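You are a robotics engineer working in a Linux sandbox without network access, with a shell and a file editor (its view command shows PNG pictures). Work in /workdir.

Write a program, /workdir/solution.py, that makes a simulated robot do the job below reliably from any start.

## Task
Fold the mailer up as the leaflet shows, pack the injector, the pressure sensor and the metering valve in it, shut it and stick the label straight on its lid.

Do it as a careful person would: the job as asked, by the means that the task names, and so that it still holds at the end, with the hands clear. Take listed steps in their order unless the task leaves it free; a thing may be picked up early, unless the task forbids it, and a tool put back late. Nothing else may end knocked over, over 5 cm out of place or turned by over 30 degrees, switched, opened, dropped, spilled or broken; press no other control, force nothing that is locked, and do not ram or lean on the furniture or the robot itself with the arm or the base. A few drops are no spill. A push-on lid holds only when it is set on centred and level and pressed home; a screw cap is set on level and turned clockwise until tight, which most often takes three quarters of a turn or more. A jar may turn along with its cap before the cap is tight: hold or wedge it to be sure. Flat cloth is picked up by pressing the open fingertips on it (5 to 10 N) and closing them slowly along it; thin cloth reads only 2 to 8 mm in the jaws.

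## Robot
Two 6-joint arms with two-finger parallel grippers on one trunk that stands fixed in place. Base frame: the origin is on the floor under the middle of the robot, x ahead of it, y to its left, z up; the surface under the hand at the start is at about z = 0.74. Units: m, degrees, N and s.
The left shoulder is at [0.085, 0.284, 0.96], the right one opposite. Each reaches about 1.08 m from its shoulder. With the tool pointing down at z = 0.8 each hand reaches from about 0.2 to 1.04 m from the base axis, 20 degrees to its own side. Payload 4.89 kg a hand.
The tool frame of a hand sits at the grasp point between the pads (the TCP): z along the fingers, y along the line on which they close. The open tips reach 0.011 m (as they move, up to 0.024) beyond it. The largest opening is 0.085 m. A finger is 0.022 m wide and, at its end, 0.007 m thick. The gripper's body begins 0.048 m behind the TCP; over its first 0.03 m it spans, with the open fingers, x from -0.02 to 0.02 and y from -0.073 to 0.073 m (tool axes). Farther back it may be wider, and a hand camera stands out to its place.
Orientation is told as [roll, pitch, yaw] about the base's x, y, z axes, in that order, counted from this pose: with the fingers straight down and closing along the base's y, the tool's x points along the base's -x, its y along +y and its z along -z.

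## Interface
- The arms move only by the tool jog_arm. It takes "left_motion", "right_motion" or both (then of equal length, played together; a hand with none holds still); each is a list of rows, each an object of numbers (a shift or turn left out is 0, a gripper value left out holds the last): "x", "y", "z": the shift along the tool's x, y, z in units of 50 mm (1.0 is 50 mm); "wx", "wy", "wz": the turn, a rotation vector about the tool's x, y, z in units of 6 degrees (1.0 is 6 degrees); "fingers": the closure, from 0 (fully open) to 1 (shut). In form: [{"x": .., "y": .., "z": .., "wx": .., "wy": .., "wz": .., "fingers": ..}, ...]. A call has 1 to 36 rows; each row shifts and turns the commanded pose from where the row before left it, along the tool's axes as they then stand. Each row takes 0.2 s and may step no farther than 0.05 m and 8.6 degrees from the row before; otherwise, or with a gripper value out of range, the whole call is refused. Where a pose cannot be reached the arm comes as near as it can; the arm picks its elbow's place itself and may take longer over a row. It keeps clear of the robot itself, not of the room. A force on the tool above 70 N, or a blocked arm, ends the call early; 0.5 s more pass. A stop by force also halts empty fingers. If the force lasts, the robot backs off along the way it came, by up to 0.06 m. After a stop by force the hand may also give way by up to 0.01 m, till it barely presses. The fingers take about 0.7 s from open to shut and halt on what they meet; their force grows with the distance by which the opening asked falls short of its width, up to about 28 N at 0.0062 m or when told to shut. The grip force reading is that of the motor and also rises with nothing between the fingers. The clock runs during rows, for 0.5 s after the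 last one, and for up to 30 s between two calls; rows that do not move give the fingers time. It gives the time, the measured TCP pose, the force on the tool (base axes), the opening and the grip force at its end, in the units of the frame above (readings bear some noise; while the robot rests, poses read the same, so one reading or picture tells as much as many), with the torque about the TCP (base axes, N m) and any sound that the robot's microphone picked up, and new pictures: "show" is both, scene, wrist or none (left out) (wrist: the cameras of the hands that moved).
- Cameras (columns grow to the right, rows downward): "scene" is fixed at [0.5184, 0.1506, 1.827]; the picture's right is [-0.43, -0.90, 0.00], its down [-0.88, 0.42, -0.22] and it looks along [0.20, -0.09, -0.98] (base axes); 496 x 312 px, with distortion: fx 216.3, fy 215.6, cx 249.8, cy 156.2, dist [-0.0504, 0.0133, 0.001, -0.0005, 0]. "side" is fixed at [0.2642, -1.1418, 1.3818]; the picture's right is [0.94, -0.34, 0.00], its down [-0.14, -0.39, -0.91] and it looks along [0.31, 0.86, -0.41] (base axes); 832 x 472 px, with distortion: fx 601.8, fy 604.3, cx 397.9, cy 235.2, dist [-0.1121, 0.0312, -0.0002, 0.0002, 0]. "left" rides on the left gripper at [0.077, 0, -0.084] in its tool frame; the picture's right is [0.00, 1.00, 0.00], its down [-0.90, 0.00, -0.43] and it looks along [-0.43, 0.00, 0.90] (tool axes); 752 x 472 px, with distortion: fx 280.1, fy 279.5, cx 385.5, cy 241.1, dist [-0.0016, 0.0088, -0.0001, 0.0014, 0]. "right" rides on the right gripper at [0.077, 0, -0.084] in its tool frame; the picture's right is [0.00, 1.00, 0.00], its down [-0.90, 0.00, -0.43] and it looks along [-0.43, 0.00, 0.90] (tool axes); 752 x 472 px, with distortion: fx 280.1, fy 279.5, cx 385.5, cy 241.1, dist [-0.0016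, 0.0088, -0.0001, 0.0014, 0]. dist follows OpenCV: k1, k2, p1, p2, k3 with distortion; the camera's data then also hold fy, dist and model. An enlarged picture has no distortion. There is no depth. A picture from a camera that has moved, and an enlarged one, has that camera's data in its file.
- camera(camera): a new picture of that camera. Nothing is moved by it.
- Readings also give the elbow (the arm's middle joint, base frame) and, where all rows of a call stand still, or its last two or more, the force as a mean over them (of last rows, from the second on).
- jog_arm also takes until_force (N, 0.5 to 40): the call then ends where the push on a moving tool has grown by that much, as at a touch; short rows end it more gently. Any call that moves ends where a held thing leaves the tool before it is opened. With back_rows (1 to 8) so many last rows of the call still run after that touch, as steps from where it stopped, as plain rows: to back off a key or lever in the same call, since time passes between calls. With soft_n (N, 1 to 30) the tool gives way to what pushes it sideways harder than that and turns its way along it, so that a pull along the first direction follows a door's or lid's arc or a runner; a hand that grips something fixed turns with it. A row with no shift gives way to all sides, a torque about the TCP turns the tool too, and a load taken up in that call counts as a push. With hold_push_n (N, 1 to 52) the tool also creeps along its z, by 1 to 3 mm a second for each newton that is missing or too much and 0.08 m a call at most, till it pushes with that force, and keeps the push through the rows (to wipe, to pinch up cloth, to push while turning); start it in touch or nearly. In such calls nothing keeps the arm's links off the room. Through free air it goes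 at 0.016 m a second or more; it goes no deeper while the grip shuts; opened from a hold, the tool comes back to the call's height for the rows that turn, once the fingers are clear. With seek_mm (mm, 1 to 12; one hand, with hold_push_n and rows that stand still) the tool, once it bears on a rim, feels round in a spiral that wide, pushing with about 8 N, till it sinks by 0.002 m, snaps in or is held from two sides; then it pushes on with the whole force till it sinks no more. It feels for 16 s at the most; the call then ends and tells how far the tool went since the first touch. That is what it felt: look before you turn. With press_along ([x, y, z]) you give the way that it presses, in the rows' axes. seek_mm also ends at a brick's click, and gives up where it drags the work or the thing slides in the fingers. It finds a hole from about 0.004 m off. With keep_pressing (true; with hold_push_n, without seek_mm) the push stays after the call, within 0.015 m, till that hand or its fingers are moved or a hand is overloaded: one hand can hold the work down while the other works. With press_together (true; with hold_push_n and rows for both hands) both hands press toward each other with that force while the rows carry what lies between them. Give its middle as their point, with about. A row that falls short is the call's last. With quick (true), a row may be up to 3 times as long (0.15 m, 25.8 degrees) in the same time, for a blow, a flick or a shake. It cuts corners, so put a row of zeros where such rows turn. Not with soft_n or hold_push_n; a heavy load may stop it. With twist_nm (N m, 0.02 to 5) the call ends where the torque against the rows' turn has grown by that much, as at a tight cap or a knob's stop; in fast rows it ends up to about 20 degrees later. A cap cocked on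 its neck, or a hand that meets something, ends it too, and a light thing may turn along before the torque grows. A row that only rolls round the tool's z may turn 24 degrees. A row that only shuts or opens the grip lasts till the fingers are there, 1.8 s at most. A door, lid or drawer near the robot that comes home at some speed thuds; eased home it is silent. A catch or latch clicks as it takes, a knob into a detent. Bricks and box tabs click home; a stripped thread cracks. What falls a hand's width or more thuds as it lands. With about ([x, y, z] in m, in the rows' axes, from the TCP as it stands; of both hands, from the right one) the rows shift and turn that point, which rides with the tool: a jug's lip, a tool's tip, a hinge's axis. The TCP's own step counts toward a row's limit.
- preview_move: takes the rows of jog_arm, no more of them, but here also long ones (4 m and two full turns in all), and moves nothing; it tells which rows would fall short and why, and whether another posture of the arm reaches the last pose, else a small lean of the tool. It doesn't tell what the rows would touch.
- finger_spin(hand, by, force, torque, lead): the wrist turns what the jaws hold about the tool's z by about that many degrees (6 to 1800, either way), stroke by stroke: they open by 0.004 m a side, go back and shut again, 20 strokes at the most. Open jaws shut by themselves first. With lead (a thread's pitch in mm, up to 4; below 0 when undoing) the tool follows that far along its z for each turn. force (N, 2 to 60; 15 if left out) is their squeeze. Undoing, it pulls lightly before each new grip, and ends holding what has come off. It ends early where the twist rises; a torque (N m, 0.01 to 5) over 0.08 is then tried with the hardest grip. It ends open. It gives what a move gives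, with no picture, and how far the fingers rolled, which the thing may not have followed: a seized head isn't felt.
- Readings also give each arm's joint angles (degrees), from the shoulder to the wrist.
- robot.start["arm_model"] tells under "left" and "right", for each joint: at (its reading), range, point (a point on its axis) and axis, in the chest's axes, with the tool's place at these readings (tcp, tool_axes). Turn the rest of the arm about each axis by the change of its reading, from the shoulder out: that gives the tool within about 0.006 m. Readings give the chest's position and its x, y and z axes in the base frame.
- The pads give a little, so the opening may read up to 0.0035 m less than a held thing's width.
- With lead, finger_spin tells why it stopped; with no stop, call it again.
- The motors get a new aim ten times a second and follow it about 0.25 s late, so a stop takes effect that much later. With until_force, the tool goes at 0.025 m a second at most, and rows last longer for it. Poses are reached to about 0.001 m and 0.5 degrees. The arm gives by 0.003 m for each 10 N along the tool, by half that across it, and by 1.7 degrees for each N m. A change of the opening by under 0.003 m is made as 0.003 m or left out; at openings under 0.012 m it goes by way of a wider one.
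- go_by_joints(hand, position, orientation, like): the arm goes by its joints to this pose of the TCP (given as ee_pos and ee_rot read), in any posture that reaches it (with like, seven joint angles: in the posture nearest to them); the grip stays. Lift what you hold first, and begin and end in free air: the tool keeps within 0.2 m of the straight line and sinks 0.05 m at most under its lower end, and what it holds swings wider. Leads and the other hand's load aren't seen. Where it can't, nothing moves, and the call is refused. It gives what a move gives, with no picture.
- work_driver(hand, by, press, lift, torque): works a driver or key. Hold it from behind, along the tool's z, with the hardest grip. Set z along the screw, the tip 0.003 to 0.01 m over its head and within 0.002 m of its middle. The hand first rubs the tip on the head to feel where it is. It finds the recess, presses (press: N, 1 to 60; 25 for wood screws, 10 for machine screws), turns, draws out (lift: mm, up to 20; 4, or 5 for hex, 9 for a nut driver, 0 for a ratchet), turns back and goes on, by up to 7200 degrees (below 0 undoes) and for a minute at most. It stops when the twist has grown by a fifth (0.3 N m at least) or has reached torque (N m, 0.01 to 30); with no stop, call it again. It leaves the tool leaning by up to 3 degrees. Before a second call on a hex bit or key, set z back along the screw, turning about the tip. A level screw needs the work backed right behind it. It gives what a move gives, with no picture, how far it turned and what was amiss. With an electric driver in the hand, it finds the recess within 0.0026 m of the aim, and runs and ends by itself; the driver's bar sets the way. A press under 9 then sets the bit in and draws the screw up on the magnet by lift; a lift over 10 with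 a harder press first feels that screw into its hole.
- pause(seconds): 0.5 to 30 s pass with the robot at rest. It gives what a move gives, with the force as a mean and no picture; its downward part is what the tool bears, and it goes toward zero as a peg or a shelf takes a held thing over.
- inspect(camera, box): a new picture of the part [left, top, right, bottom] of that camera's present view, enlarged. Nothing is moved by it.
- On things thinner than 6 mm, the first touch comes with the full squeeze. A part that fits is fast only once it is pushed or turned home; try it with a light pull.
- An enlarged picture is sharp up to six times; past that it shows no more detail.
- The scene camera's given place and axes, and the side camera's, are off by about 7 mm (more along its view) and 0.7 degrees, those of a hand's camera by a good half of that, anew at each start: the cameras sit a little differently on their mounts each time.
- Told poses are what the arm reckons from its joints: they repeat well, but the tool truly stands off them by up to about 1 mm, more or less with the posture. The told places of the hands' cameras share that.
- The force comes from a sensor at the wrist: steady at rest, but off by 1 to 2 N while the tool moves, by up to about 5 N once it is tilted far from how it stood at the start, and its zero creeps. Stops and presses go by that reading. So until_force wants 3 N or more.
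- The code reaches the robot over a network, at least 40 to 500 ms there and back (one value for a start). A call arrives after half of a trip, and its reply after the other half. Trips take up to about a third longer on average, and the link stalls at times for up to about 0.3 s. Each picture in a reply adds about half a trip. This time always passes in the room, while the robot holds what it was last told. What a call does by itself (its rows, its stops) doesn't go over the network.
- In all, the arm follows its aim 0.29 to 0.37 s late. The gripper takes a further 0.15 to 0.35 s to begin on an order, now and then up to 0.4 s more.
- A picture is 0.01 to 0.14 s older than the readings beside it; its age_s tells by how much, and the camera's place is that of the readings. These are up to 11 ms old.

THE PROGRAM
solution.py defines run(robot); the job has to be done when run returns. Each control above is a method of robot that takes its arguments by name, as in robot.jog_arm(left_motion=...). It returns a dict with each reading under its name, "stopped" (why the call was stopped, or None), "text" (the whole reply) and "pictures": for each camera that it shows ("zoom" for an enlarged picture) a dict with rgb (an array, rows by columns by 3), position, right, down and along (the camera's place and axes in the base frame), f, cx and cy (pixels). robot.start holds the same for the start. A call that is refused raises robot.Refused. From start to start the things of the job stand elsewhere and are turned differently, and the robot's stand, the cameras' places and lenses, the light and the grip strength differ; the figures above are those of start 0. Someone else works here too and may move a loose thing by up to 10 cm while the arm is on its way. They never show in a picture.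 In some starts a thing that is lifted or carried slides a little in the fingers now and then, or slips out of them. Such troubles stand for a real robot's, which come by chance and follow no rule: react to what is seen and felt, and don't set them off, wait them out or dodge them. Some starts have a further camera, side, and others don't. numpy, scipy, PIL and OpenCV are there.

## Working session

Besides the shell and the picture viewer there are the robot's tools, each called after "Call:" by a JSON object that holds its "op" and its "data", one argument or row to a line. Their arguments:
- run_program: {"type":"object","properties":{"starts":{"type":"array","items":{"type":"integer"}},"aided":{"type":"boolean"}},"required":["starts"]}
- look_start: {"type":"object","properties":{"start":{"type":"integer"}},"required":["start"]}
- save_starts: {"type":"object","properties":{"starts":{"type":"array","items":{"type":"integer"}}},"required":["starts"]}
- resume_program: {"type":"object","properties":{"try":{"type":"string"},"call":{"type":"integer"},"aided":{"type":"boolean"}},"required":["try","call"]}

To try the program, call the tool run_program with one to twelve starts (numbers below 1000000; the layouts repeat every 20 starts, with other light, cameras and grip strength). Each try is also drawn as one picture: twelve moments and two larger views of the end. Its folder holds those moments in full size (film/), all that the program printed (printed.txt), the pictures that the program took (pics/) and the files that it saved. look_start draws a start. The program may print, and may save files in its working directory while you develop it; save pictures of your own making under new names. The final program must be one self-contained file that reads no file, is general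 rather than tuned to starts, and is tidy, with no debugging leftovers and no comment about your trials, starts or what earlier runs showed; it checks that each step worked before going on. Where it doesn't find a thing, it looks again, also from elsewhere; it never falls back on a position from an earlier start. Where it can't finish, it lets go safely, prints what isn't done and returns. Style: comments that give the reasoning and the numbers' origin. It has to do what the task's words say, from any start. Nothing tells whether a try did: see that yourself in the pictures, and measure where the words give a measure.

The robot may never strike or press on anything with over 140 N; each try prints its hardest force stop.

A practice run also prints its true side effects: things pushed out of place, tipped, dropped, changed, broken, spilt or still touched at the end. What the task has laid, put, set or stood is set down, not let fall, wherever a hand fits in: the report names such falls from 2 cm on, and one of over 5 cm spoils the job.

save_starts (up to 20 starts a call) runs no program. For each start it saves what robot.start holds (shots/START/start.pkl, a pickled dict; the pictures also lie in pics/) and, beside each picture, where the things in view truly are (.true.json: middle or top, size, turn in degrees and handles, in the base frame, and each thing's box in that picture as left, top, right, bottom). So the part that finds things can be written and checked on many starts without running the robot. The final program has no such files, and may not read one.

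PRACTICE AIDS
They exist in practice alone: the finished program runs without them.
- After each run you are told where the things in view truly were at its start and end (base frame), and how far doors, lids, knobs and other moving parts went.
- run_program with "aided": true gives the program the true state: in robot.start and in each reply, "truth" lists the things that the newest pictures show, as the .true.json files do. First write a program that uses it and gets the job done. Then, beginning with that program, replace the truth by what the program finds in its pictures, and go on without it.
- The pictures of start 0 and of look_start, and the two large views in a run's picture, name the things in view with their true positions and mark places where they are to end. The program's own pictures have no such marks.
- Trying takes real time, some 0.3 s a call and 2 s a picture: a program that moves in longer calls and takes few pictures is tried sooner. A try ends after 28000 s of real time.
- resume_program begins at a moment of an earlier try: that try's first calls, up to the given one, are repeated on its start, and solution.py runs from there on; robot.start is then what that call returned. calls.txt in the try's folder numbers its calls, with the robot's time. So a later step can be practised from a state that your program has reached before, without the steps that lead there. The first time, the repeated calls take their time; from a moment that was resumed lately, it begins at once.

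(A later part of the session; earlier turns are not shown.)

Call:
{"op": "run_program", "data": {
  "starts": [0,3,5,9,10,14],
  "aided": true
}}

```text
start 0: the program ran to its end; ended at 393 s after 216 calls; force stops 0; side effects: none; picture: runs/054_start0/film.png
truly, at the start (base frame, m): mailer middle [0.696, -0.059, 0.741], turned -68.0 degrees; injector middle [0.6, 0.353, 0.75], turned -89.0 degrees; mailer inside top [0.699, -0.057, 0.743], turned -68.0 degrees; pressure sensor middle [0.658, 0.332, 0.752], turned -83.0 degrees; metering valve middle [0.841, 0.285, 0.751], turned 125.0 degrees; label middle [0.64, -0.403, 0.816], turned -81.0 degrees; mailer front wall middle [0.626, -0.087, 0.741], turned to 0.0 degrees (shut 90.0, open 0.0); mailer right front ear middle [0.673, -0.199, 0.741], turned to -0.0 degrees (shut 90.0, open 0.0); mailer left front ear middle [0.581, 0.025, 0.741], turned to -0.0 degrees (shut 90.0, open 0.0); mailer right outer wall middle [0.745, -0.179, 0.741], turned to -0.0 degrees (shut 90.0, open 0.0); mailer left inner wall middle [0.624, 0.116, 0.741], turned to 0.0 degrees (shut 90.0, open 0.0); mailer right wall top middle [0.756, -0.207, 0.741], turned to 0.0 degrees (shut 90.0, open 0.0); label feeder middle [0.692, -0.395, 0.777], turned -81.0 degrees; mailer right inner wall middle [0.767, -0.234, 0.741], turned to 0.0 degrees (shut 90.0, open 0.0); mailer left lid wing middle [0.792, 0.101, 0.741], turned to 0.0 degrees (shut 90.0, open 0.0); mailer left wall top middle [0.635, 0.089, 0.741], turned to -0.0 degrees (shut 90.0, open 0.0)
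truly, at the end (base frame, m): mailer middle [0.562, 0.0, 0.741], turned -89.0 degrees; injector middle [0.582, 0.383, 0.75], turned -88.0 degrees; mailer inside top [0.566, 0.001, 0.743], turned -89.0 degrees; pressure sensor middle [0.658, 0.332, 0.752], turned -83.0 degrees; metering valve middle [0.841, 0.285, 0.751], turned 125.0 degrees; label middle [0.64, -0.403, 0.816], turned -81.0 degrees; mailer left lid wing middle [0.651, 0.113, 0.833], turned to -1.4 degrees (shut 90.0, open 0.0); mailer right lid wing middle [0.655, -0.109, 0.833], turned to 0.0 degrees (shut 90.0, open 0.0); mailer tuck flap middle [0.682, 0.003, 0.897], turned to 0.0 degrees (shut 90.0, open 0.0); mailer left inner wall middle [0.559, 0.171, 0.794], turned to 1.3 degrees (shut 90.0, open 0.0); mailer right inner wall middle [0.565, -0.144, 0.788], turned to 58.4 degrees (shut 90.0, open 0.0); mailer left wall top middle [0.559, 0.149, 0.776], turned to 1.2 degrees (shut 90.0, open 0.0); mailer left front ear middle [0.523, 0.102, 0.772], turned to 83.8 degrees (shut 90.0, open 0.0); mailer right front ear middle [0.525, -0.108, 0.772], turned to 68.8 degrees (shut 90.0, open 0.0); mailer lid middle [0.653, 0.002, 0.833], turned to -1.4 degrees (shut 90.0, open 0.0); mailer left back ear middle [0.6, 0.103, 0.773], turned to 84.0 degrees (shut 90.0, open 0.0)
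truly, parts that move: mailer front wall turns from 90 (shut) to 0 (open) degrees: 0 at the start, -0.2 to 139.9 on the way, 70.8 at the end; mailer right front ear turns from 90 (shut) to 0 (open) degrees: -0 at the start, -9.2 to 172 on the way, 68.8 at the end; mailer left front ear turns from 90 (shut) to 0 (open) degrees: -0 at the start, -9.2 to 172 on the way, 83.8 at the end; mailer right outer wall turns from 90 (shut) to 0 (open) degrees: -0 at the start, -0 to 102.4 on the way, 5.8 at the end; mailer left inner wall turns from 90 (shut) to 0 (open) degrees: 0 at the start, 0 to 12 on the way, 1.3 at the end; mailer right wall top turns from 90 (shut) to 0 (open) degrees: 0 at the start, -0.2 to 77.7 on the way, 39 at the end; mailer right inner wall turns from 90 (shut) to 0 (open) degrees: 0 at the start, 0 to 110.4 on the way, 58.4 at the end; mailer left lid wing turns from 90 (shut) to 0 (open) degrees: 0 at the start, -1.6 to 0.6 on the way, -1.4 at the end
Not done (roll_in): roll in the right end wall; roll in the left end wall; fold in the left wing; fold in the right wing; fold in the tuck flap; pack the metering valve; pack the pressure sensor; pack the injector; shut the lid; stick on the label

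start 3: the program ran to its end; ended at 414 s after 233 calls; force stops 2, the hardest at 70 N; side effects: none; picture: runs/054_start3/film.png
truly, at the start (base frame, m): mailer middle [0.639, -0.01, 0.741], turned -90.0 degrees; injector middle [0.6, 0.29, 0.75], turned -108.0 degrees; mailer inside top [0.643, -0.01, 0.743], turned -90.0 degrees; pressure sensor middle [0.748, 0.36, 0.752], turned -87.0 degrees; metering valve middle [0.754, 0.174, 0.751], turned 171.0 degrees; label middle [0.682, -0.4, 0.816], turned -100.0 degrees; mailer right wall top middle [0.639, -0.17, 0.741], turned to 0.0 degrees (shut 90.0, open 0.0); mailer right front ear middle [0.565, -0.132, 0.741], turned to -0.0 degrees (shut 90.0, open 0.0); mailer right inner wall middle [0.64, -0.199, 0.741], turned to 0.0 degrees (shut 90.0, open 0.0); mailer right outer wall middle [0.639, -0.14, 0.741], turned to -0.0 degrees (shut 90.0, open 0.0); mailer right back ear middle [0.713, -0.131, 0.741], turned to 0.0 degrees (shut 90.0, open 0.0); mailer front wall middle [0.563, -0.011, 0.741], turned to 0.0 degrees (shut 90.0, open 0.0); mailer left inner wall middle [0.638, 0.178, 0.741], turned to 0.0 degrees (shut 90.0, open 0.0); mailer left wall top middle [0.638, 0.149, 0.741], turned to -0.0 degrees (shut 90.0, open 0.0); mailer right lid wing middle [0.789, -0.121, 0.741], turned to 0.0 degrees (shut 90.0, open 0.0); mailer back wall middle [0.714, -0.01, 0.741], turned to -0.0 degrees (shut 90.0, open 0.0)
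truly, at the end (base frame, m): mailer middle [0.601, -0.051, 0.741], turned -92.0 degrees; injector middle [0.596, 0.339, 0.75], turned -108.0 degrees; mailer inside top [0.605, -0.051, 0.743], turned -92.0 degrees; pressure sensor middle [0.748, 0.36, 0.752], turned -87.0 degrees; metering valve middle [0.814, 0.173, 0.751], turned 171.0 degrees; label middle [0.682, -0.4, 0.816], turned -100.0 degrees; mailer right lid wing middle [0.689, -0.165, 0.833], turned to -0.0 degrees (shut 90.0, open 0.0); mailer left lid wing middle [0.696, 0.057, 0.833], turned to -1.5 degrees (shut 90.0, open 0.0); mailer right inner wall middle [0.597, -0.178, 0.798], turned to 53.6 degrees (shut 90.0, open 0.0); mailer tuck flap middle [0.722, -0.054, 0.896], turned to 0.7 degrees (shut 90.0, open 0.0); mailer left inner wall middle [0.606, 0.114, 0.8], turned to 1.2 degrees (shut 90.0, open 0.0); mailer left wall top middle [0.605, 0.094, 0.78], turned to 1.2 degrees (shut 90.0, open 0.0); mailer right wall top middle [0.597, -0.196, 0.778], turned to 45.4 degrees (shut 90.0, open 0.0); mailer right front ear middle [0.561, -0.151, 0.772], turned to 87.4 degrees (shut 90.0, open 0.0); mailer left front ear middle [0.566, 0.051, 0.772], turned to 85.9 degrees (shut 90.0, open 0.0); mailer lid middle [0.692, -0.054, 0.833], turned to -1.4 degrees (shut 90.0, open 0.0)
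truly, parts that move: mailer right wall top turns from 90 (shut) to 0 (open) degrees: 0 at the start, -0.1 to 93.2 on the way, 45.4 at the end; mailer right front ear turns from 90 (shut) to 0 (open) degrees: -0 at the start, -7.6 to 172 on the way, 87.4 at the end; mailer right inner wall turns from 90 (shut) to 0 (open) degrees: 0 at the start, 0 to 106.8 on the way, 53.6 at the end; mailer right outer wall turns from 90 (shut) to 0 (open) degrees: -0 at the start, -0 to 102.4 on the way, 33.1 at the end; mailer right back ear turns from 90 (shut) to 0 (open) degrees: 0 at the start, -1.1 to 171.7 on the way, 87.6 at the end; mailer front wall turns from 90 (shut) to 0 (open) degrees: 0 at the start, -2.4 to 139.1 on the way, 70.4 at the end; mailer left inner wall turns from 90 (shut) to 0 (open) degrees: 0 at the start, 0 to 12.1 on the way, 1.2 at the end; mailer left wall top turns from 90 (shut) to 0 (open) degrees: -0 at the start, -0.1 to 14.2 on the way, 1.2 at the end
Not done (roll_in): roll in the right end wall; roll in the left end wall; fold in the left wing; fold in the right wing; fold in the tuck flap; pack the metering valve; pack the pressure sensor; pack the injector; shut the lid; stick on the label

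start 5: the program ran to its end; ended at 535 s after 266 calls; force stops 0; side effects: none; picture: runs/054_start5/film.png
truly, at the start (base frame, m): mailer middle [0.689, -0.063, 0.741], turned 173.0 degrees; injector middle [0.571, 0.244, 0.75], turned -115.0 degrees; mailer inside top [0.689, -0.067, 0.743], turned 173.0 degrees; pressure sensor middle [0.728, 0.224, 0.752], turned -123.0 degrees; metering valve middle [0.842, 0.051, 0.751], turned 0.0 degrees; label middle [0.838, -0.481, 0.816], turned -83.0 degrees; mailer lid middle [0.67, -0.211, 0.741], turned to -0.0 degrees (shut 90.0, open 0.0); mailer tuck flap middle [0.661, -0.281, 0.741], turned to -0.0 degrees (shut 90.0, open 0.0); mailer back wall middle [0.68, -0.138, 0.741], turned to -0.0 degrees (shut 90.0, open 0.0); mailer left lid wing middle [0.78, -0.226, 0.741], turned to 0.0 degrees (shut 90.0, open 0.0); mailer right lid wing middle [0.56, -0.197, 0.741], turned to 0.0 degrees (shut 90.0, open 0.0); mailer left back ear middle [0.8, -0.152, 0.741], turned to 0.0 degrees (shut 90.0, open 0.0); mailer right back ear middle [0.56, -0.121, 0.741], turned to 0.0 degrees (shut 90.0, open 0.0); mailer left outer wall middle [0.818, -0.079, 0.741], turned to -0.0 degrees (shut 90.0, open 0.0); mailer right outer wall middle [0.56, -0.046, 0.741], turned to -0.0 degrees (shut 90.0, open 0.0); mailer left wall top middle [0.848, -0.083, 0.741], turned to -0.0 degrees (shut 90.0, open 0.0)
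truly, at the end (base frame, m): mailer middle [0.566, -0.059, 0.741], turned -90.0 degrees; injector middle [0.598, 0.322, 0.75], turned -115.0 degrees; mailer inside top [0.57, -0.059, 0.743], turned -90.0 degrees; pressure sensor middle [0.723, 0.276, 0.752], turned -124.0 degrees; metering valve middle [0.828, 0.13, 0.751], turned -3.0 degrees; label middle [0.838, -0.481, 0.816], turned -83.0 degrees; mailer right lid wing middle [0.655, -0.169, 0.834], turned to 0.0 degrees (shut 90.0, open 0.0); mailer tuck flap middle [0.683, -0.058, 0.898], turned to 0.1 degrees (shut 90.0, open 0.0); mailer left lid wing middle [0.655, 0.053, 0.834], turned to -1.4 degrees (shut 90.0, open 0.0); mailer left inner wall middle [0.566, 0.11, 0.797], turned to 1.3 degrees (shut 90.0, open 0.0); mailer right inner wall middle [0.567, -0.205, 0.786], turned to 56.8 degrees (shut 90.0, open 0.0); mailer left wall top middle [0.566, 0.088, 0.778], turned to 1.2 degrees (shut 90.0, open 0.0); mailer right front ear middle [0.528, -0.166, 0.772], turned to 70.0 degrees (shut 90.0, open 0.0); mailer left front ear middle [0.529, 0.043, 0.772], turned to 85.9 degrees (shut 90.0, open 0.0); mailer lid middle [0.654, -0.058, 0.834], turned to -1.4 degrees (shut 90.0, open 0.0); mailer right back ear middle [0.606, -0.165, 0.772], turned to 72.2 degrees (shut 90.0, open 0.0)
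truly, parts that move: mailer lid turns from 90 (shut) to 0 (open) degrees: -0 at the start, -5.9 to 5.5 on the way, -1.4 at the end; mailer tuck flap turns from 90 (shut) to 0 (open) degrees: -0 at the start, -0 to 0.1 on the way, 0.1 at the end; mailer back wall turns from 90 (shut) to 0 (open) degrees: -0 at the start, -0.2 to 137.5 on the way, 67.7 at the end; mailer left lid wing turns from 90 (shut) to 0 (open) degrees: 0 at the start, -1.4 to 0.5 on the way, -1.4 at the end; mailer right lid wing turns from 90 (shut) to 0 (open) degrees: 0 at the start, 0 to 0 on the way, 0 at the end; mailer left back ear turns from 90 (shut) to 0 (open) degrees: 0 at the start, -5.1 to 172 on the way, 82.5 at the end; mailer right back ear turns from 90 (shut) to 0 (open) degrees: 0 at the start, -0.9 to 172 on the way, 72.2 at the end; mailer left outer wall turns from 90 (shut) to 0 (open) degrees: -0 at the start, -0 to 102.6 on the way, 39.8 at the end
Not done (roll_in): roll in the right end wall; roll in the left end wall; fold in the left wing; fold in the right wing; fold in the tuck flap; pack the metering valve; pack the pressure sensor; pack the injector; shut the lid; stick on the label

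start 9: the program ran to its end; ended at 432 s after 245 calls; force stops 0; side effects: none; picture: runs/054_start9/film.png
truly, at the start (base frame, m): mailer middle [0.644, 0.036, 0.741], turned -117.0 degrees; injector middle [0.598, 0.285, 0.75], turned -75.0 degrees; mailer inside top [0.647, 0.034, 0.743], turned -117.0 degrees; pressure sensor middle [0.676, 0.292, 0.752], turned -73.0 degrees; metering valve middle [0.779, 0.284, 0.751], turned -69.0 degrees; label middle [0.629, -0.345, 0.816], turned -52.0 degrees; mailer right inner wall middle [0.557, -0.132, 0.741], turned to 0.0 degrees (shut 90.0, open 0.0); mailer left inner wall middle [0.731, 0.203, 0.741], turned to 0.0 degrees (shut 90.0, open 0.0); mailer right wall top middle [0.57, -0.106, 0.741], turned to 0.0 degrees (shut 90.0, open 0.0); mailer right outer wall middle [0.584, -0.08, 0.741], turned to -0.0 degrees (shut 90.0, open 0.0); mailer left front ear middle [0.634, 0.177, 0.741], turned to -0.0 degrees (shut 90.0, open 0.0); mailer left wall top middle [0.717, 0.177, 0.741], turned to -0.0 degrees (shut 90.0, open 0.0); mailer right front ear middle [0.522, -0.038, 0.741], turned to -0.0 degrees (shut 90.0, open 0.0); mailer right back ear middle [0.654, -0.106, 0.741], turned to 0.0 degrees (shut 90.0, open 0.0); label feeder middle [0.67, -0.312, 0.777], turned -52.0 degrees; mailer left outer wall middle [0.704, 0.151, 0.741], turned to -0.0 degrees (shut 90.0, open 0.0)
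truly, at the end (base frame, m): mailer middle [0.563, 0.082, 0.741], turned -90.0 degrees; injector middle [0.597, 0.457, 0.75], turned -90.0 degrees; mailer inside top [0.567, 0.082, 0.743], turned -90.0 degrees; pressure sensor middle [0.68, 0.431, 0.752], turned -72.0 degrees; metering valve middle [0.815, 0.299, 0.751], turned -68.0 degrees; label middle [0.629, -0.345, 0.816], turned -52.0 degrees; mailer left lid wing middle [0.654, 0.193, 0.833], turned to -1.4 degrees (shut 90.0, open 0.0); mailer right lid wing middle [0.654, -0.029, 0.833], turned to 0.0 degrees (shut 90.0, open 0.0); mailer tuck flap middle [0.684, 0.082, 0.896], turned to 0.2 degrees (shut 90.0, open 0.0); mailer left inner wall middle [0.562, 0.252, 0.794], turned to 1.2 degrees (shut 90.0, open 0.0); mailer right inner wall middle [0.563, -0.063, 0.783], turned to 61.8 degrees (shut 90.0, open 0.0); mailer left wall top middle [0.562, 0.23, 0.776], turned to 1.2 degrees (shut 90.0, open 0.0); mailer right front ear middle [0.525, -0.024, 0.772], turned to 73.5 degrees (shut 90.0, open 0.0); mailer left front ear middle [0.525, 0.183, 0.772], turned to 85.7 degrees (shut 90.0, open 0.0); mailer lid middle [0.654, 0.082, 0.833], turned to -1.4 degrees (shut 90.0, open 0.0); mailer left back ear middle [0.603, 0.185, 0.773], turned to 82.1 degrees (shut 90.0, open 0.0)
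truly, parts that move: mailer right inner wall turns from 90 (shut) to 0 (open) degrees: 0 at the start, 0 to 110.5 on the way, 61.8 at the end; mailer left inner wall turns from 90 (shut) to 0 (open) degrees: 0 at the start, 0 to 11.7 on the way, 1.2 at the end; mailer right wall top turns from 90 (shut) to 0 (open) degrees: 0 at the start, -0.1 to 90 on the way, 43.7 at the end; mailer right outer wall turns from 90 (shut) to 0 (open) degrees: -0 at the start, -0 to 102.4 on the way, 15.1 at the end; mailer left front ear turns from 90 (shut) to 0 (open) degrees: -0 at the start, -6.6 to 170.7 on the way, 85.7 at the end; mailer left wall top turns from 90 (shut) to 0 (open) degrees: -0 at the start, -0.1 to 13.4 on the way, 1.2 at the end; mailer right front ear turns from 90 (shut) to 0 (open) degrees: -0 at the start, -6.6 to 172 on the way, 73.5 at the end; mailer right back ear turns from 90 (shut) to 0 (open) degrees: 0 at the start, -1 to 172 on the way, 75.2 at the end
Not done (roll_in): roll in the right end wall; roll in the left end wall; fold in the left wing; fold in the right wing; fold in the tuck flap; pack the metering valve; pack the pressure sensor; pack the injector; shut the lid; stick on the label

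start 10: the program ran to its end; ended at 711 s after 309 calls; force stops 0; side effects: none; picture: runs/054_start10/film.png
truly, at the start (base frame, m): mailer middle [0.668, 0.059, 0.742], turned -91.0 degrees; injector middle [0.629, 0.309, 0.751], turned -85.0 degrees; mailer inside top [0.672, 0.059, 0.743], turned -91.0 degrees; pressure sensor middle [0.876, 0.312, 0.752], turned -126.0 degrees; metering valve middle [0.76, 0.317, 0.751], turned -41.0 degrees; label middle [0.813, -0.259, 0.816], turned -67.0 degrees; mailer right inner wall middle [0.663, -0.13, 0.742], turned to -0.0 degrees (shut 90.0, open 0.0); mailer right wall top middle [0.664, -0.101, 0.742], turned to -0.0 degrees (shut 90.0, open 0.0); mailer right outer wall middle [0.665, -0.071, 0.742], turned to 0.0 degrees (shut 90.0, open 0.0); mailer right front ear middle [0.591, -0.06, 0.741], turned to 0.0 degrees (shut 90.0, open 0.0); label feeder middle [0.862, -0.239, 0.777], turned -67.0 degrees; mailer left inner wall middle [0.673, 0.248, 0.741], turned to 0.0 degrees (shut 90.0, open 0.0); mailer right back ear middle [0.739, -0.064, 0.742], turned to -0.0 degrees (shut 90.0, open 0.0); mailer left front ear middle [0.597, 0.182, 0.742], turned to -0.0 degrees (shut 90.0, open 0.0); mailer left wall top middle [0.672, 0.219, 0.741], turned to -0.0 degrees (shut 90.0, open 0.0); mailer left outer wall middle [0.671, 0.189, 0.742], turned to -0.0 degrees (shut 90.0, open 0.0)
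truly, at the end (base frame, m): mailer middle [0.608, -0.013, 0.741], turned -90.0 degrees; injector middle [0.594, -0.007, 0.753], turned 90.0 degrees; mailer inside top [0.612, -0.013, 0.743], turned -90.0 degrees; pressure sensor middle [0.632, 0.042, 0.755], turned 87.0 degrees; metering valve middle [0.631, -0.061, 0.754], turned 90.0 degrees; label middle [0.608, -0.033, 0.794], turned -90.0 degrees; mailer left wall top middle [0.607, 0.088, 0.794], turned to 93.4 degrees (shut 90.0, open 0.0); mailer right wall top middle [0.609, -0.113, 0.794], turned to 93.6 degrees (shut 90.0, open 0.0); mailer left lid wing middle [0.608, 0.079, 0.773], turned to 89.8 degrees (shut 90.0, open 0.0); mailer right lid wing middle [0.61, -0.104, 0.773], turned to 92.1 degrees (shut 90.0, open 0.0); mailer left front ear middle [0.579, 0.087, 0.767], turned to 89.4 degrees (shut 90.0, open 0.0); mailer left outer wall middle [0.607, 0.091, 0.768], turned to 89.5 degrees (shut 90.0, open 0.0); mailer right front ear middle [0.581, -0.113, 0.767], turned to 89.4 degrees (shut 90.0, open 0.0); mailer left inner wall middle [0.607, 0.084, 0.768], turned to 85.9 degrees (shut 90.0, open 0.0); mailer right outer wall middle [0.609, -0.116, 0.768], turned to 89.5 degrees (shut 90.0, open 0.0); mailer right inner wall middle [0.609, -0.109, 0.768], turned to 85.6 degrees (shut 90.0, open 0.0)
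truly, parts that move: mailer right inner wall turns from 90 (shut) to 0 (open) degrees: -0 at the start, -0 to 110.4 on the way, 85.6 at the end; mailer right wall top turns from 90 (shut) to 0 (open) degrees: -0 at the start, -0.1 to 95.2 on the way, 93.6 at the end; mailer right outer wall turns from 90 (shut) to 0 (open) degrees: 0 at the start, 0 to 103.2 on the way, 89.5 at the end; mailer right front ear turns from 90 (shut) to 0 (open) degrees: 0 at the start, -8.9 to 172 on the way, 89.4 at the end; mailer left inner wall turns from 90 (shut) to 0 (open) degrees: 0 at the start, 0 to 108.9 on the way, 85.9 at the end; mailer right back ear turns from 90 (shut) to 0 (open) degrees: -0 at the start, -1.1 to 172 on the way, 89.4 at the end; mailer left front ear turns from 90 (shut) to 0 (open) degrees: -0 at the start, -9 to 172 on the way, 89.4 at the end; mailer left wall top turns from 90 (shut) to 0 (open) degrees: -0 at the start, -0.1 to 95.5 on the way, 93.4 at the end
Done.

start 14: the program ran to its end; ended at 663 s after 336 calls; force stops 0; side effects: none; picture: runs/054_start14/film.png
truly, at the start (base frame, m): mailer middle [0.715, -0.007, 0.741], turned -85.0 degrees; injector middle [0.649, 0.325, 0.75], turned -84.0 degrees; mailer inside top [0.719, -0.007, 0.743], turned -85.0 degrees; pressure sensor middle [0.802, 0.307, 0.752], turned -74.0 degrees; metering valve middle [0.89, 0.216, 0.751], turned -115.0 degrees; label middle [0.722, -0.403, 0.816], turned -114.0 degrees; mailer right front ear middle [0.651, -0.134, 0.741], turned to -0.0 degrees (shut 90.0, open 0.0); mailer right inner wall middle [0.73, -0.195, 0.741], turned to 0.0 degrees (shut 90.0, open 0.0); mailer right wall top middle [0.728, -0.167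, 0.741], turned to 0.0 degrees (shut 90.0, open 0.0); mailer right outer wall middle [0.725, -0.137, 0.741], turned to -0.0 degrees (shut 90.0, open 0.0); mailer front wall middle [0.64, -0.013, 0.741], turned to 0.0 degrees (shut 90.0, open 0.0); mailer right back ear middle [0.798, -0.122, 0.741], turned to 0.0 degrees (shut 90.0, open 0.0); label feeder middle [0.77, -0.424, 0.777], turned -114.0 degrees; mailer left inner wall middle [0.7, 0.181, 0.741], turned to 0.0 degrees (shut 90.0, open 0.0); mailer left wall top middle [0.702, 0.152, 0.741], turned to -0.0 degrees (shut 90.0, open 0.0); mailer left outer wall middle [0.704, 0.122, 0.741], turned to -0.0 degrees (shut 90.0, open 0.0)
truly, at the end (base frame, m): mailer middle [0.658, 0.0, 0.741], turned -89.0 degrees; injector middle [0.644, 0.006, 0.753], turned 92.0 degrees; mailer inside top [0.662, 0.0, 0.743], turned -89.0 degrees; pressure sensor middle [0.677, 0.05, 0.755], turned 90.0 degrees; metering valve middle [0.68, -0.046, 0.754], turned 87.0 degrees; label middle [0.658, -0.019, 0.794], turned -89.0 degrees; mailer left wall top middle [0.656, 0.1, 0.794], turned to 93.2 degrees (shut 90.0, open 0.0); mailer right wall top middle [0.659, -0.1, 0.794], turned to 93.8 degrees (shut 90.0, open 0.0); mailer left lid wing middle [0.657, 0.092, 0.773], turned to 91.6 degrees (shut 90.0, open 0.0); mailer right lid wing middle [0.66, -0.091, 0.773], turned to 92.4 degrees (shut 90.0, open 0.0); mailer left front ear middle [0.628, 0.1, 0.767], turned to 89.4 degrees (shut 90.0, open 0.0); mailer right front ear middle [0.631, -0.1, 0.767], turned to 89.4 degrees (shut 90.0, open 0.0); mailer left outer wall middle [0.656, 0.104, 0.768], turned to 89.5 degrees (shut 90.0, open 0.0); mailer right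 outer wall middle [0.659, -0.103, 0.768], turned to 89.5 degrees (shut 90.0, open 0.0); mailer left inner wall middle [0.656, 0.096, 0.768], turned to 86.0 degrees (shut 90.0, open 0.0); mailer right inner wall middle [0.659, -0.096, 0.768], turned to 85.4 degrees (shut 90.0, open 0.0)
truly, parts that move: mailer right front ear turns from 90 (shut) to 0 (open) degrees: -0 at the start, -9.4 to 172 on the way, 89.4 at the end; mailer right inner wall turns from 90 (shut) to 0 (open) degrees: 0 at the start, 0 to 110.5 on the way, 85.4 at the end; mailer right wall top turns from 90 (shut) to 0 (open) degrees: 0 at the start, -0.1 to 94.5 on the way, 93.8 at the end; mailer right outer wall turns from 90 (shut) to 0 (open) degrees: -0 at the start, -0 to 102.5 on the way, 89.5 at the end; mailer front wall turns from 90 (shut) to 0 (open) degrees: 0 at the start, -0.2 to 140 on the way, 89.2 at the end; mailer right back ear turns from 90 (shut) to 0 (open) degrees: 0 at the start, -1.1 to 172 on the way, 89.4 at the end; mailer left inner wall turns from 90 (shut) to 0 (open) degrees: 0 at the start, 0 to 109.2 on the way, 86 at the end; mailer left wall top turns from 90 (shut) to 0 (open) degrees: -0 at the start, -0.1 to 96.8 on the way, 93.2 at the end
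Done.
```

```bash
cd /workdir; awk '/=== step 8/{p=1} p' runs/054_start0/log.txt | cut -c1-260 | head -48
```

```text
=== step 8 roll in the right end wall call 112 t=206
# try roll_in
113 slide+3 t209 L[-14,1,37]e5g88 r[1,0,1]e1g0 bw=56 fw=59 lbe=88 lfe=88 low=48 rbe=88 (561 4 -88 t0) 
114 let_go+3 t210 L[0,0,1]e23g85 r[1,0,1]e1g0 bw=56 fw=59 lbe=88 lfe=88 low=48 rbe=88 (563 5 -88 t0) ['stopped in row 5 (left hand): the held thing left the tool; the commanded pose is now the measured one']
115 let_go+3 t212 L[0,0,1]e0g85 r[1,0,1]e0g0 bw=56 fw=59 lbe=88 lfe=88 low=48 rbe=88 (563 5 -88 t0) 
116 let_go+3 t213 L[0,0,0]e0g85 r[1,1,1]e0g0 bw=56 fw=59 lbe=88 lfe=88 low=48 (563 5 -88 t0) 
117 look+5 t216 L[1,0,1]e1g85 R[0,1,1]e2g0 lbe=88 lfe=88 low=48 rfe=88 (563 5 -88 t0) 
LOOK [118, 119] (562.5 4.3 -88.4) err x-0.5 y-0.7 yaw-0.4
120 brace+10 t220 L[0,1,1]e0g82 r[0,0,1]e2g0 bw=56 fw=59 lbe=88 lfe=88 low=48 (563 5 -88 t0) 
121 brace+11 t222 L[0,-1,9]e4g85 r[0,0,1]e2g0 bw=72 fw=78 lbe=88 lfe=89 low=48 (563 5 -88 t0) 
122 brace+12 t225 L[0,0,12]e7g15 r[0,0,1]e2g0 bw=92 fw=93 lbe=88 lfe=89 low=48 lid=-4 (563 4 -88 t0) 
123 brace+13 t227 L[0,0,9]e5g20 r[0,1,1]e2g0 bw=90 fw=92 lbe=88 lfe=88 low=48 lid=-3 (563 4 -88 t0) 
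124 look+5 t228 l[1,0,9]e4g20 R[0,1,1]e2g0 bw=90 fw=92 lbe=88 lfe=88 low=48 lid=-3 (563 4 -88 t0) 
LOOK [125] (562.4 5.2 -88.8) err x-0.6 y+1.2 yaw-0.8
126 roll_over+8 t234 l[1,0,8]e4g20 R[0,-1,2]e1g0 lbe=88 lfe=89 low=48 riw=14 row=90 rwt=32 (563 4 -88 t1) 
127 roll_over+10 t236 l[1,-1,9]e4g20 R[0,0,3]e2g0 lbe=88 lfe=88 low=48 rfe=90 riw=14 row=90 rwt=68 (563 5 -88 t0) 
128 roll_over+11 t237 l[0,-1,10]e4g20 R[1,2,3]e2g0 lbe=88 lfe=88 low=48 rbe=89 rfe=89 riw=51 row=88 rwt=77 (563 5 -88 t0) 
129 roll_in+10 t239 L[-4,3,44]e3g24 r[-1,2,3]e2g0 lbe=89 lfe=89 low=48 rbe=89 rfe=89 riw=51 row=88 rwt=78 (563 5 -88 t0) 
130 latch+8 t243 l[-5,3,44]e3g24 R[1,5,5]e3g0 lbe=89 lfe=89 low=48 rbe=89 rfe=89 riw=84 row=88 rwt=77 (563 4 -88 t0) 
131 latch+12 t244 l[-5,3,43]e3g24 R[0,3,0]e1g0 lbe=89 lfe=89 low=48 rbe=89 rfe=89 riw=95 row=89 rwt=76 (563 4 -88 t0) 
132 latch+12 t245 l[-5,2,44]e3g24 R[-1,6,1]e2g0 lbe=89 lfe=89 low=48 rbe=89 rfe=89 riw=107 row=90 rwt=70 (563 4 -88 t0) 
133 latch+12 t246 l[-5,1,44]e3g24 R[0,10,1]e3g0 lbe=89 lfe=89 low=48 rbe=90 rfe=90 riw=110 row=90 rwt=70 (563 4 -88 t0) 
134 latch+12 t247 l[-5,0,43]e4g24 R[0,16,1]e5g0 lbe=89 lfe=89 low=48 rbe=90 rfe=90 riw=110 row=90 rwt=70 (563 4 -88 t0) 
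135 latch+16 t250 L[0,-5,14]e4g21 r[0,9,1]e3g0 lbe=87 lfe=87 low=41 rbe=90 rfe=90 riw=110 row=90 rwt=70 (564 2 -88 t0) 
136 latch+18 t252 l[0,-5,14]e5g20 R[0,6,22]e11g0 lbe=85 lfe=86 low=37 rbe=90 rfe=90 riw=110 row=90 rwt=70 (564 0 -88 t0) 
137 latch+20 t254 l[0,-2,14]e4g20 R[0,0,1]e1g0 lbe=85 lfe=86 low=35 rfe=88 riw=64 rwt=44 (563 1 -88 t0) 
138 latch+22 t257 l[0,-2,14]e4g20 R[0,0,2]e1g0 lbe=85 lfe=86 low=35 rbe=88 rfe=88 riw=62 row=37 rwt=41 (563 1 -88 t0) 
139 latch+23 t258 l[0,-1,14]e4g20 R[0,0,0]e1g0 bw=90 fw=91 lbe=85 lfe=86 low=35 riw=58 (563 1 -88 t0) 
140 look+5 t262 l[0,-1,14]e4g20 R[0,1,1]e1g0 bw=90 fw=91 lbe=85 lfe=86 low=35 lid=-4 (563 1 -88 t0) 
LOOK [141] (562.9 2.6 -88.5) err lfe+4.9 lbe+5.3 low+13.8 x-0.1 y+1.6 yaw-0.5
142 let_go+3 t264 L[0,0,1]e18g8 r[0,1,1]e1g0 bw=66 fw=71 lbe=84 lfe=84 low=37 (563 1 -88 t0) ['stopped in row 4 (left hand): the held thing left the tool; the commanded pose is now the measured one']
143 let_go+3 t266 L[1,-1,0]e1g19 r[0,1,1]e0g0 bw=66 fw=71 lbe=84 lfe=84 low=37 (563 1 -88 t0) 
144 let_go+3 t267 L[-1,0,0]e1g19 r[0,1,1]e0g0 bw=66 fw=71 lbe=84 lfe=84 low=37 (563 1 -88 t0) 
145 look+5 t270 L[1,0,1]e1g19 R[0,1,1]e1g0 lbe=84 lfe=84 rfe=88 riw=58 rwt=39 (563 1 -88 t0) 
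LOOK [146, 147] (557.5 0.6 -89.5) err rwt-22.6 riw-58.4 x-5.5 y-0.4 yaw-1.5 OVERRIDE
# try roll_in
148 brace+10 t273 L[0,0,1]e2g81 r[0,1,1]e1g0 bw=66 fw=71 lbe=84 lfe=84 low=37 (563 1 -88 t0) 
149 brace+11 t276 L[2,-1,17]e8g84 r[0,1,1]e1g0 bw=74 fw=84 lbe=84 lfe=86 low=37 lid=-4 (563 1 -88 t0) 
150 brace+12 t280 L[0,0,5]e10g16 r[0,1,1]e1g0 bw=88 fw=80 lbe=84 lfe=85 low=37 (564 1 -88 t0) ['stopped in row 11 (left hand): the held thing left the tool; the commanded pose is now the measured one']
151 brace+12 t281 L[0,0,22]e8g16 r[0,1,1]e0g0 bw=89 fw=83 lbe=84 lfe=85 llw=-2 low=37 lid=-2 (564 1 -88 t0) 
152 brace+13 t283 L[3,0,16]e5g21 r[0,1,1]e0g0 bw=89 fw=83 lbe=84 lfe=85 low=37 lid=-2 (563 1 -88 t0) 
153 look+5 t284 l[2,0,16]e5g20 R[1,0,1]e1g0 bw=89 fw=83 lbe=83 lfe=84 low=37 lid=-2 (563 1 -88 t0) 
LOOK [154] (563.4 0.8 -88.5) err fw+7.0 x+0.4 y-0.2 yaw-0.5
155 roll_over+8 t291 l[1,-1,16]e5g21 R[0,0,1]e0g0 lbe=83 lfe=84 low=37 rbe=88 rfe=88 riw=58 (563 1 -88 t0) 
156 roll_over+10 t292 l[1,0,16]e5g21 R[0,0,1]e1g0 lbe=83 lfe=84 low=37 rbe=88 rfe=88 riw=58 (563 1 -88 t0) 
157 roll_over+11 t294 l[1,0,16]e5g21 R[0,0,1]e1g0 lbe=83 lfe=84 low=37 rbe=88 rfe=88 riw=58 row=38 (563 1 -88 t0) 
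158 roll_in+10 t296 L[-4,4,44]e4g22 r[0,0,2]e1g0 lbe=83 lfe=84 low=37 rbe=88 rfe=88 riw=58 row=38 (563 1 -88 t0) 
159 latch+8 t299 l[-3,4,44]e4g22 R[-1,0,1]e1g0 lbe=83 lfe=84 low=37 rbe=88 rfe=88 riw=58 row=38 (563 1 -88 t0) 
```

```bash
cd /workdir && awk '/=== step 8/{p=1} /=== step 9/{p=0} p' runs/054_start10/log.txt | cut -c1-260 | head -48
```

```text
=== step 8 roll in the right end wall call 122 t=260
# try roll_in
123 slide+3 t264 L[-15,0,37]e6g88 r[0,0,-1]e1g0 bw=58 fw=57 lbe=88 lfe=90 low=49 rbe=90 (610 -5 -90 t0) 
124 let_go+3 t265 L[1,0,0]e21g85 r[-1,0,0]e2g0 bw=58 fw=57 lbe=88 lfe=90 low=49 rbe=90 (612 -4 -90 t0) ['stopped in row 5 (left hand): the held thing left the tool; the commanded pose is now the measured one']
125 let_go+3 t267 L[0,0,0]e1g85 r[-1,0,0]e0g0 bw=58 fw=57 lbe=88 lfe=90 low=49 rbe=90 (612 -4 -90 t0) 
126 let_go+3 t269 L[0,0,0]e1g85 r[-1,0,0]e0g0 bw=58 fw=57 lbe=88 lfe=90 low=49 (612 -4 -90 t0) 
127 look+5 t272 L[1,-1,1]e1g85 R[0,1,0]e1g0 lbe=88 lfe=90 low=49 rfe=90 (612 -4 -90 t0) 
LOOK [128, 129] (613.2 -2.5 -89.5) err x+1.2 y+1.5 yaw+0.5
130 brace+10 t277 L[0,0,1]e1g82 r[0,1,0]e1g0 bw=58 fw=57 lbe=88 lfe=90 low=49 (612 -4 -90 t0) 
131 brace+11 t280 L[1,0,12]e5g83 r[-1,1,0]e1g0 bw=74 fw=76 lbe=89 lfe=91 llw=-2 low=49 lid=-3 (612 -4 -90 t0) 
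132 brace+12 t283 L[0,2,17]e7g16 r[0,0,0]e1g0 bw=89 fw=91 lbe=88 lfe=89 low=49 (612 -4 -90 t0) 
133 brace+13 t286 L[1,-1,10]e4g21 r[0,0,0]e1g0 bw=89 fw=91 lbe=88 lfe=90 low=49 (612 -4 -90 t0) 
134 look+5 t288 l[1,1,11]e5g20 R[0,1,0]e2g0 bw=89 fw=91 lbe=88 lfe=90 low=49 lid=-2 (612 -4 -90 t0) 
LOOK [135] (612.0 -1.9 -89.5) err x+0.0 y+2.1 yaw+0.5
136 roll_over+8 t294 l[1,0,10]e5g20 R[-1,-1,0]e2g0 lbe=90 lfe=91 low=49 riw=14 row=90 rwt=33 (612 -4 -90 t1) 
137 roll_over+10 t296 l[2,-2,11]e5g20 R[-1,-1,2]e2g0 lbe=88 lfe=89 low=49 rfe=90 riw=12 row=90 rwt=70 (612 -4 -90 t0) 
138 roll_over+11 t298 l[2,-1,10]e5g20 R[-1,2,3]e2g0 lbe=88 lfe=89 low=49 rbe=89 rfe=89 riw=35 row=87 rwt=91 (612 -4 -90 t0) 
139 roll_in+10 t301 L[-5,1,44]e4g20 r[0,2,2]e2g0 lbe=89 lfe=90 low=49 rbe=89 rfe=89 riw=35 row=87 rwt=91 (612 -4 -90 t0) 
140 latch+8 t304 l[-5,2,43]e4g20 R[3,5,3]e3g0 lbe=88 lfe=90 low=49 rbe=89 rfe=89 riw=70 row=89 rwt=90 (612 -4 -90 t0) 
141 latch+12 t306 l[-5,2,43]e4g20 R[1,14,-1]e5g0 lbe=88 lfe=90 low=49 rbe=89 rfe=89 riw=74 row=89 rwt=90 (612 -4 -90 t0) 
142 latch+12 t307 l[-3,-3,42]e5g20 R[1,19,-1]e7g0 lbe=88 lfe=89 low=49 rbe=89 rfe=89 riw=83 row=89 rwt=84 (612 -6 -90 t0) 
143 latch+12 t309 l[-2,-5,41]e5g20 R[0,17,-1]e6g0 lbe=86 lfe=87 low=45 rbe=89 rfe=89 riw=87 row=89 rwt=81 (612 -8 -90 t0) 
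144 latch+12 t310 l[-2,-5,42]e5g20 R[1,18,-1]e7g0 lbe=86 lfe=87 low=44 rbe=89 rfe=89 riw=93 row=89 rwt=77 (612 -9 -90 t0) 
145 latch+12 t311 l[-3,-4,42]e5g20 R[1,9,0]e4g0 lbe=85 lfe=86 low=39 rbe=90 rfe=90 riw=110 row=90 rwt=70 (612 -9 -90 t0) 
146 latch+12 t313 l[-2,-5,42]e5g20 R[1,15,0]e5g0 lbe=85 lfe=86 low=39 rbe=90 rfe=90 riw=110 row=90 rwt=70 (612 -9 -90 t0) 
147 latch+16 t315 L[0,0,4]e6g19 r[0,1,-1]e3g0 lbe=80 lfe=85 low=33 rbe=90 rfe=90 riw=108 row=90 rwt=72 (612 -12 -89 t0) ['stopped in row 6 (left hand): the held thing left the tool; the commanded pose is now the measured one']
148 latch+16 t317 L[-1,-1,12]e5g20 r[0,1,0]e1g0 lbe=79 lfe=85 low=27 rbe=90 rfe=90 riw=104 row=90 rwt=75 (612 -12 -89 t0) 
149 latch+18 t319 l[1,-2,13]e5g20 R[2,4,18]e10g0 lbe=79 lfe=84 low=24 rbe=89 rfe=89 riw=103 row=90 rwt=77 (613 -13 -89 t0) 
150 latch+20 t321 l[0,-1,13]e5g20 R[0,0,-1]e1g0 lbe=79 lfe=84 low=23 rfe=89 riw=102 row=90 rwt=77 (613 -13 -89 t0) 
151 latch+22 t324 l[1,-1,13]e5g20 R[-14,-2,35]e16g0 lbe=79 lfe=84 low=22 rbe=90 rfe=90 riw=85 row=90 rwt=95 (613 -13 -89 t0) ['heard: click']
152 latch+23 t326 l[0,0,14]e4g20 R[0,0,0]e0g0 bw=90 fw=92 lbe=79 lfe=84 low=21 rwt=95 (613 -13 -89 t0) 
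153 look+5 t330 l[0,-1,14]e4g20 R[0,0,0]e1g0 bw=90 fw=92 lbe=79 lfe=85 low=21 lid=-3 (613 -13 -89 t0) 
LOOK [154] (612.7 -11.5 -89.1) err lfe+7.2 low+29.6 lbe+8.7 x-0.3 y+1.5 yaw-0.1
155 let_go+3 t333 L[0,0,0]e8g18 r[0,0,0]e1g0 bw=89 fw=90 lbe=79 lfe=84 low=25 (613 -12 -89 t0) 
156 let_go+3 t335 L[0,0,0]e0g18 r[0,0,0]e1g0 bw=89 lbe=79 lfe=84 low=25 (613 -12 -89 t0) 
157 look+5 t338 L[1,0,1]e0g18 R[0,1,0]e0g0 lfe=84 rfe=89 riw=85 row=90 rwt=94 (613 -12 -89 t0) 
LOOK [158, 159] (613.2 -11.2 -89.4) err riw-21.2 rwt-20.7 rfe+4.4 x+0.2 y+0.8 yaw-0.4
```

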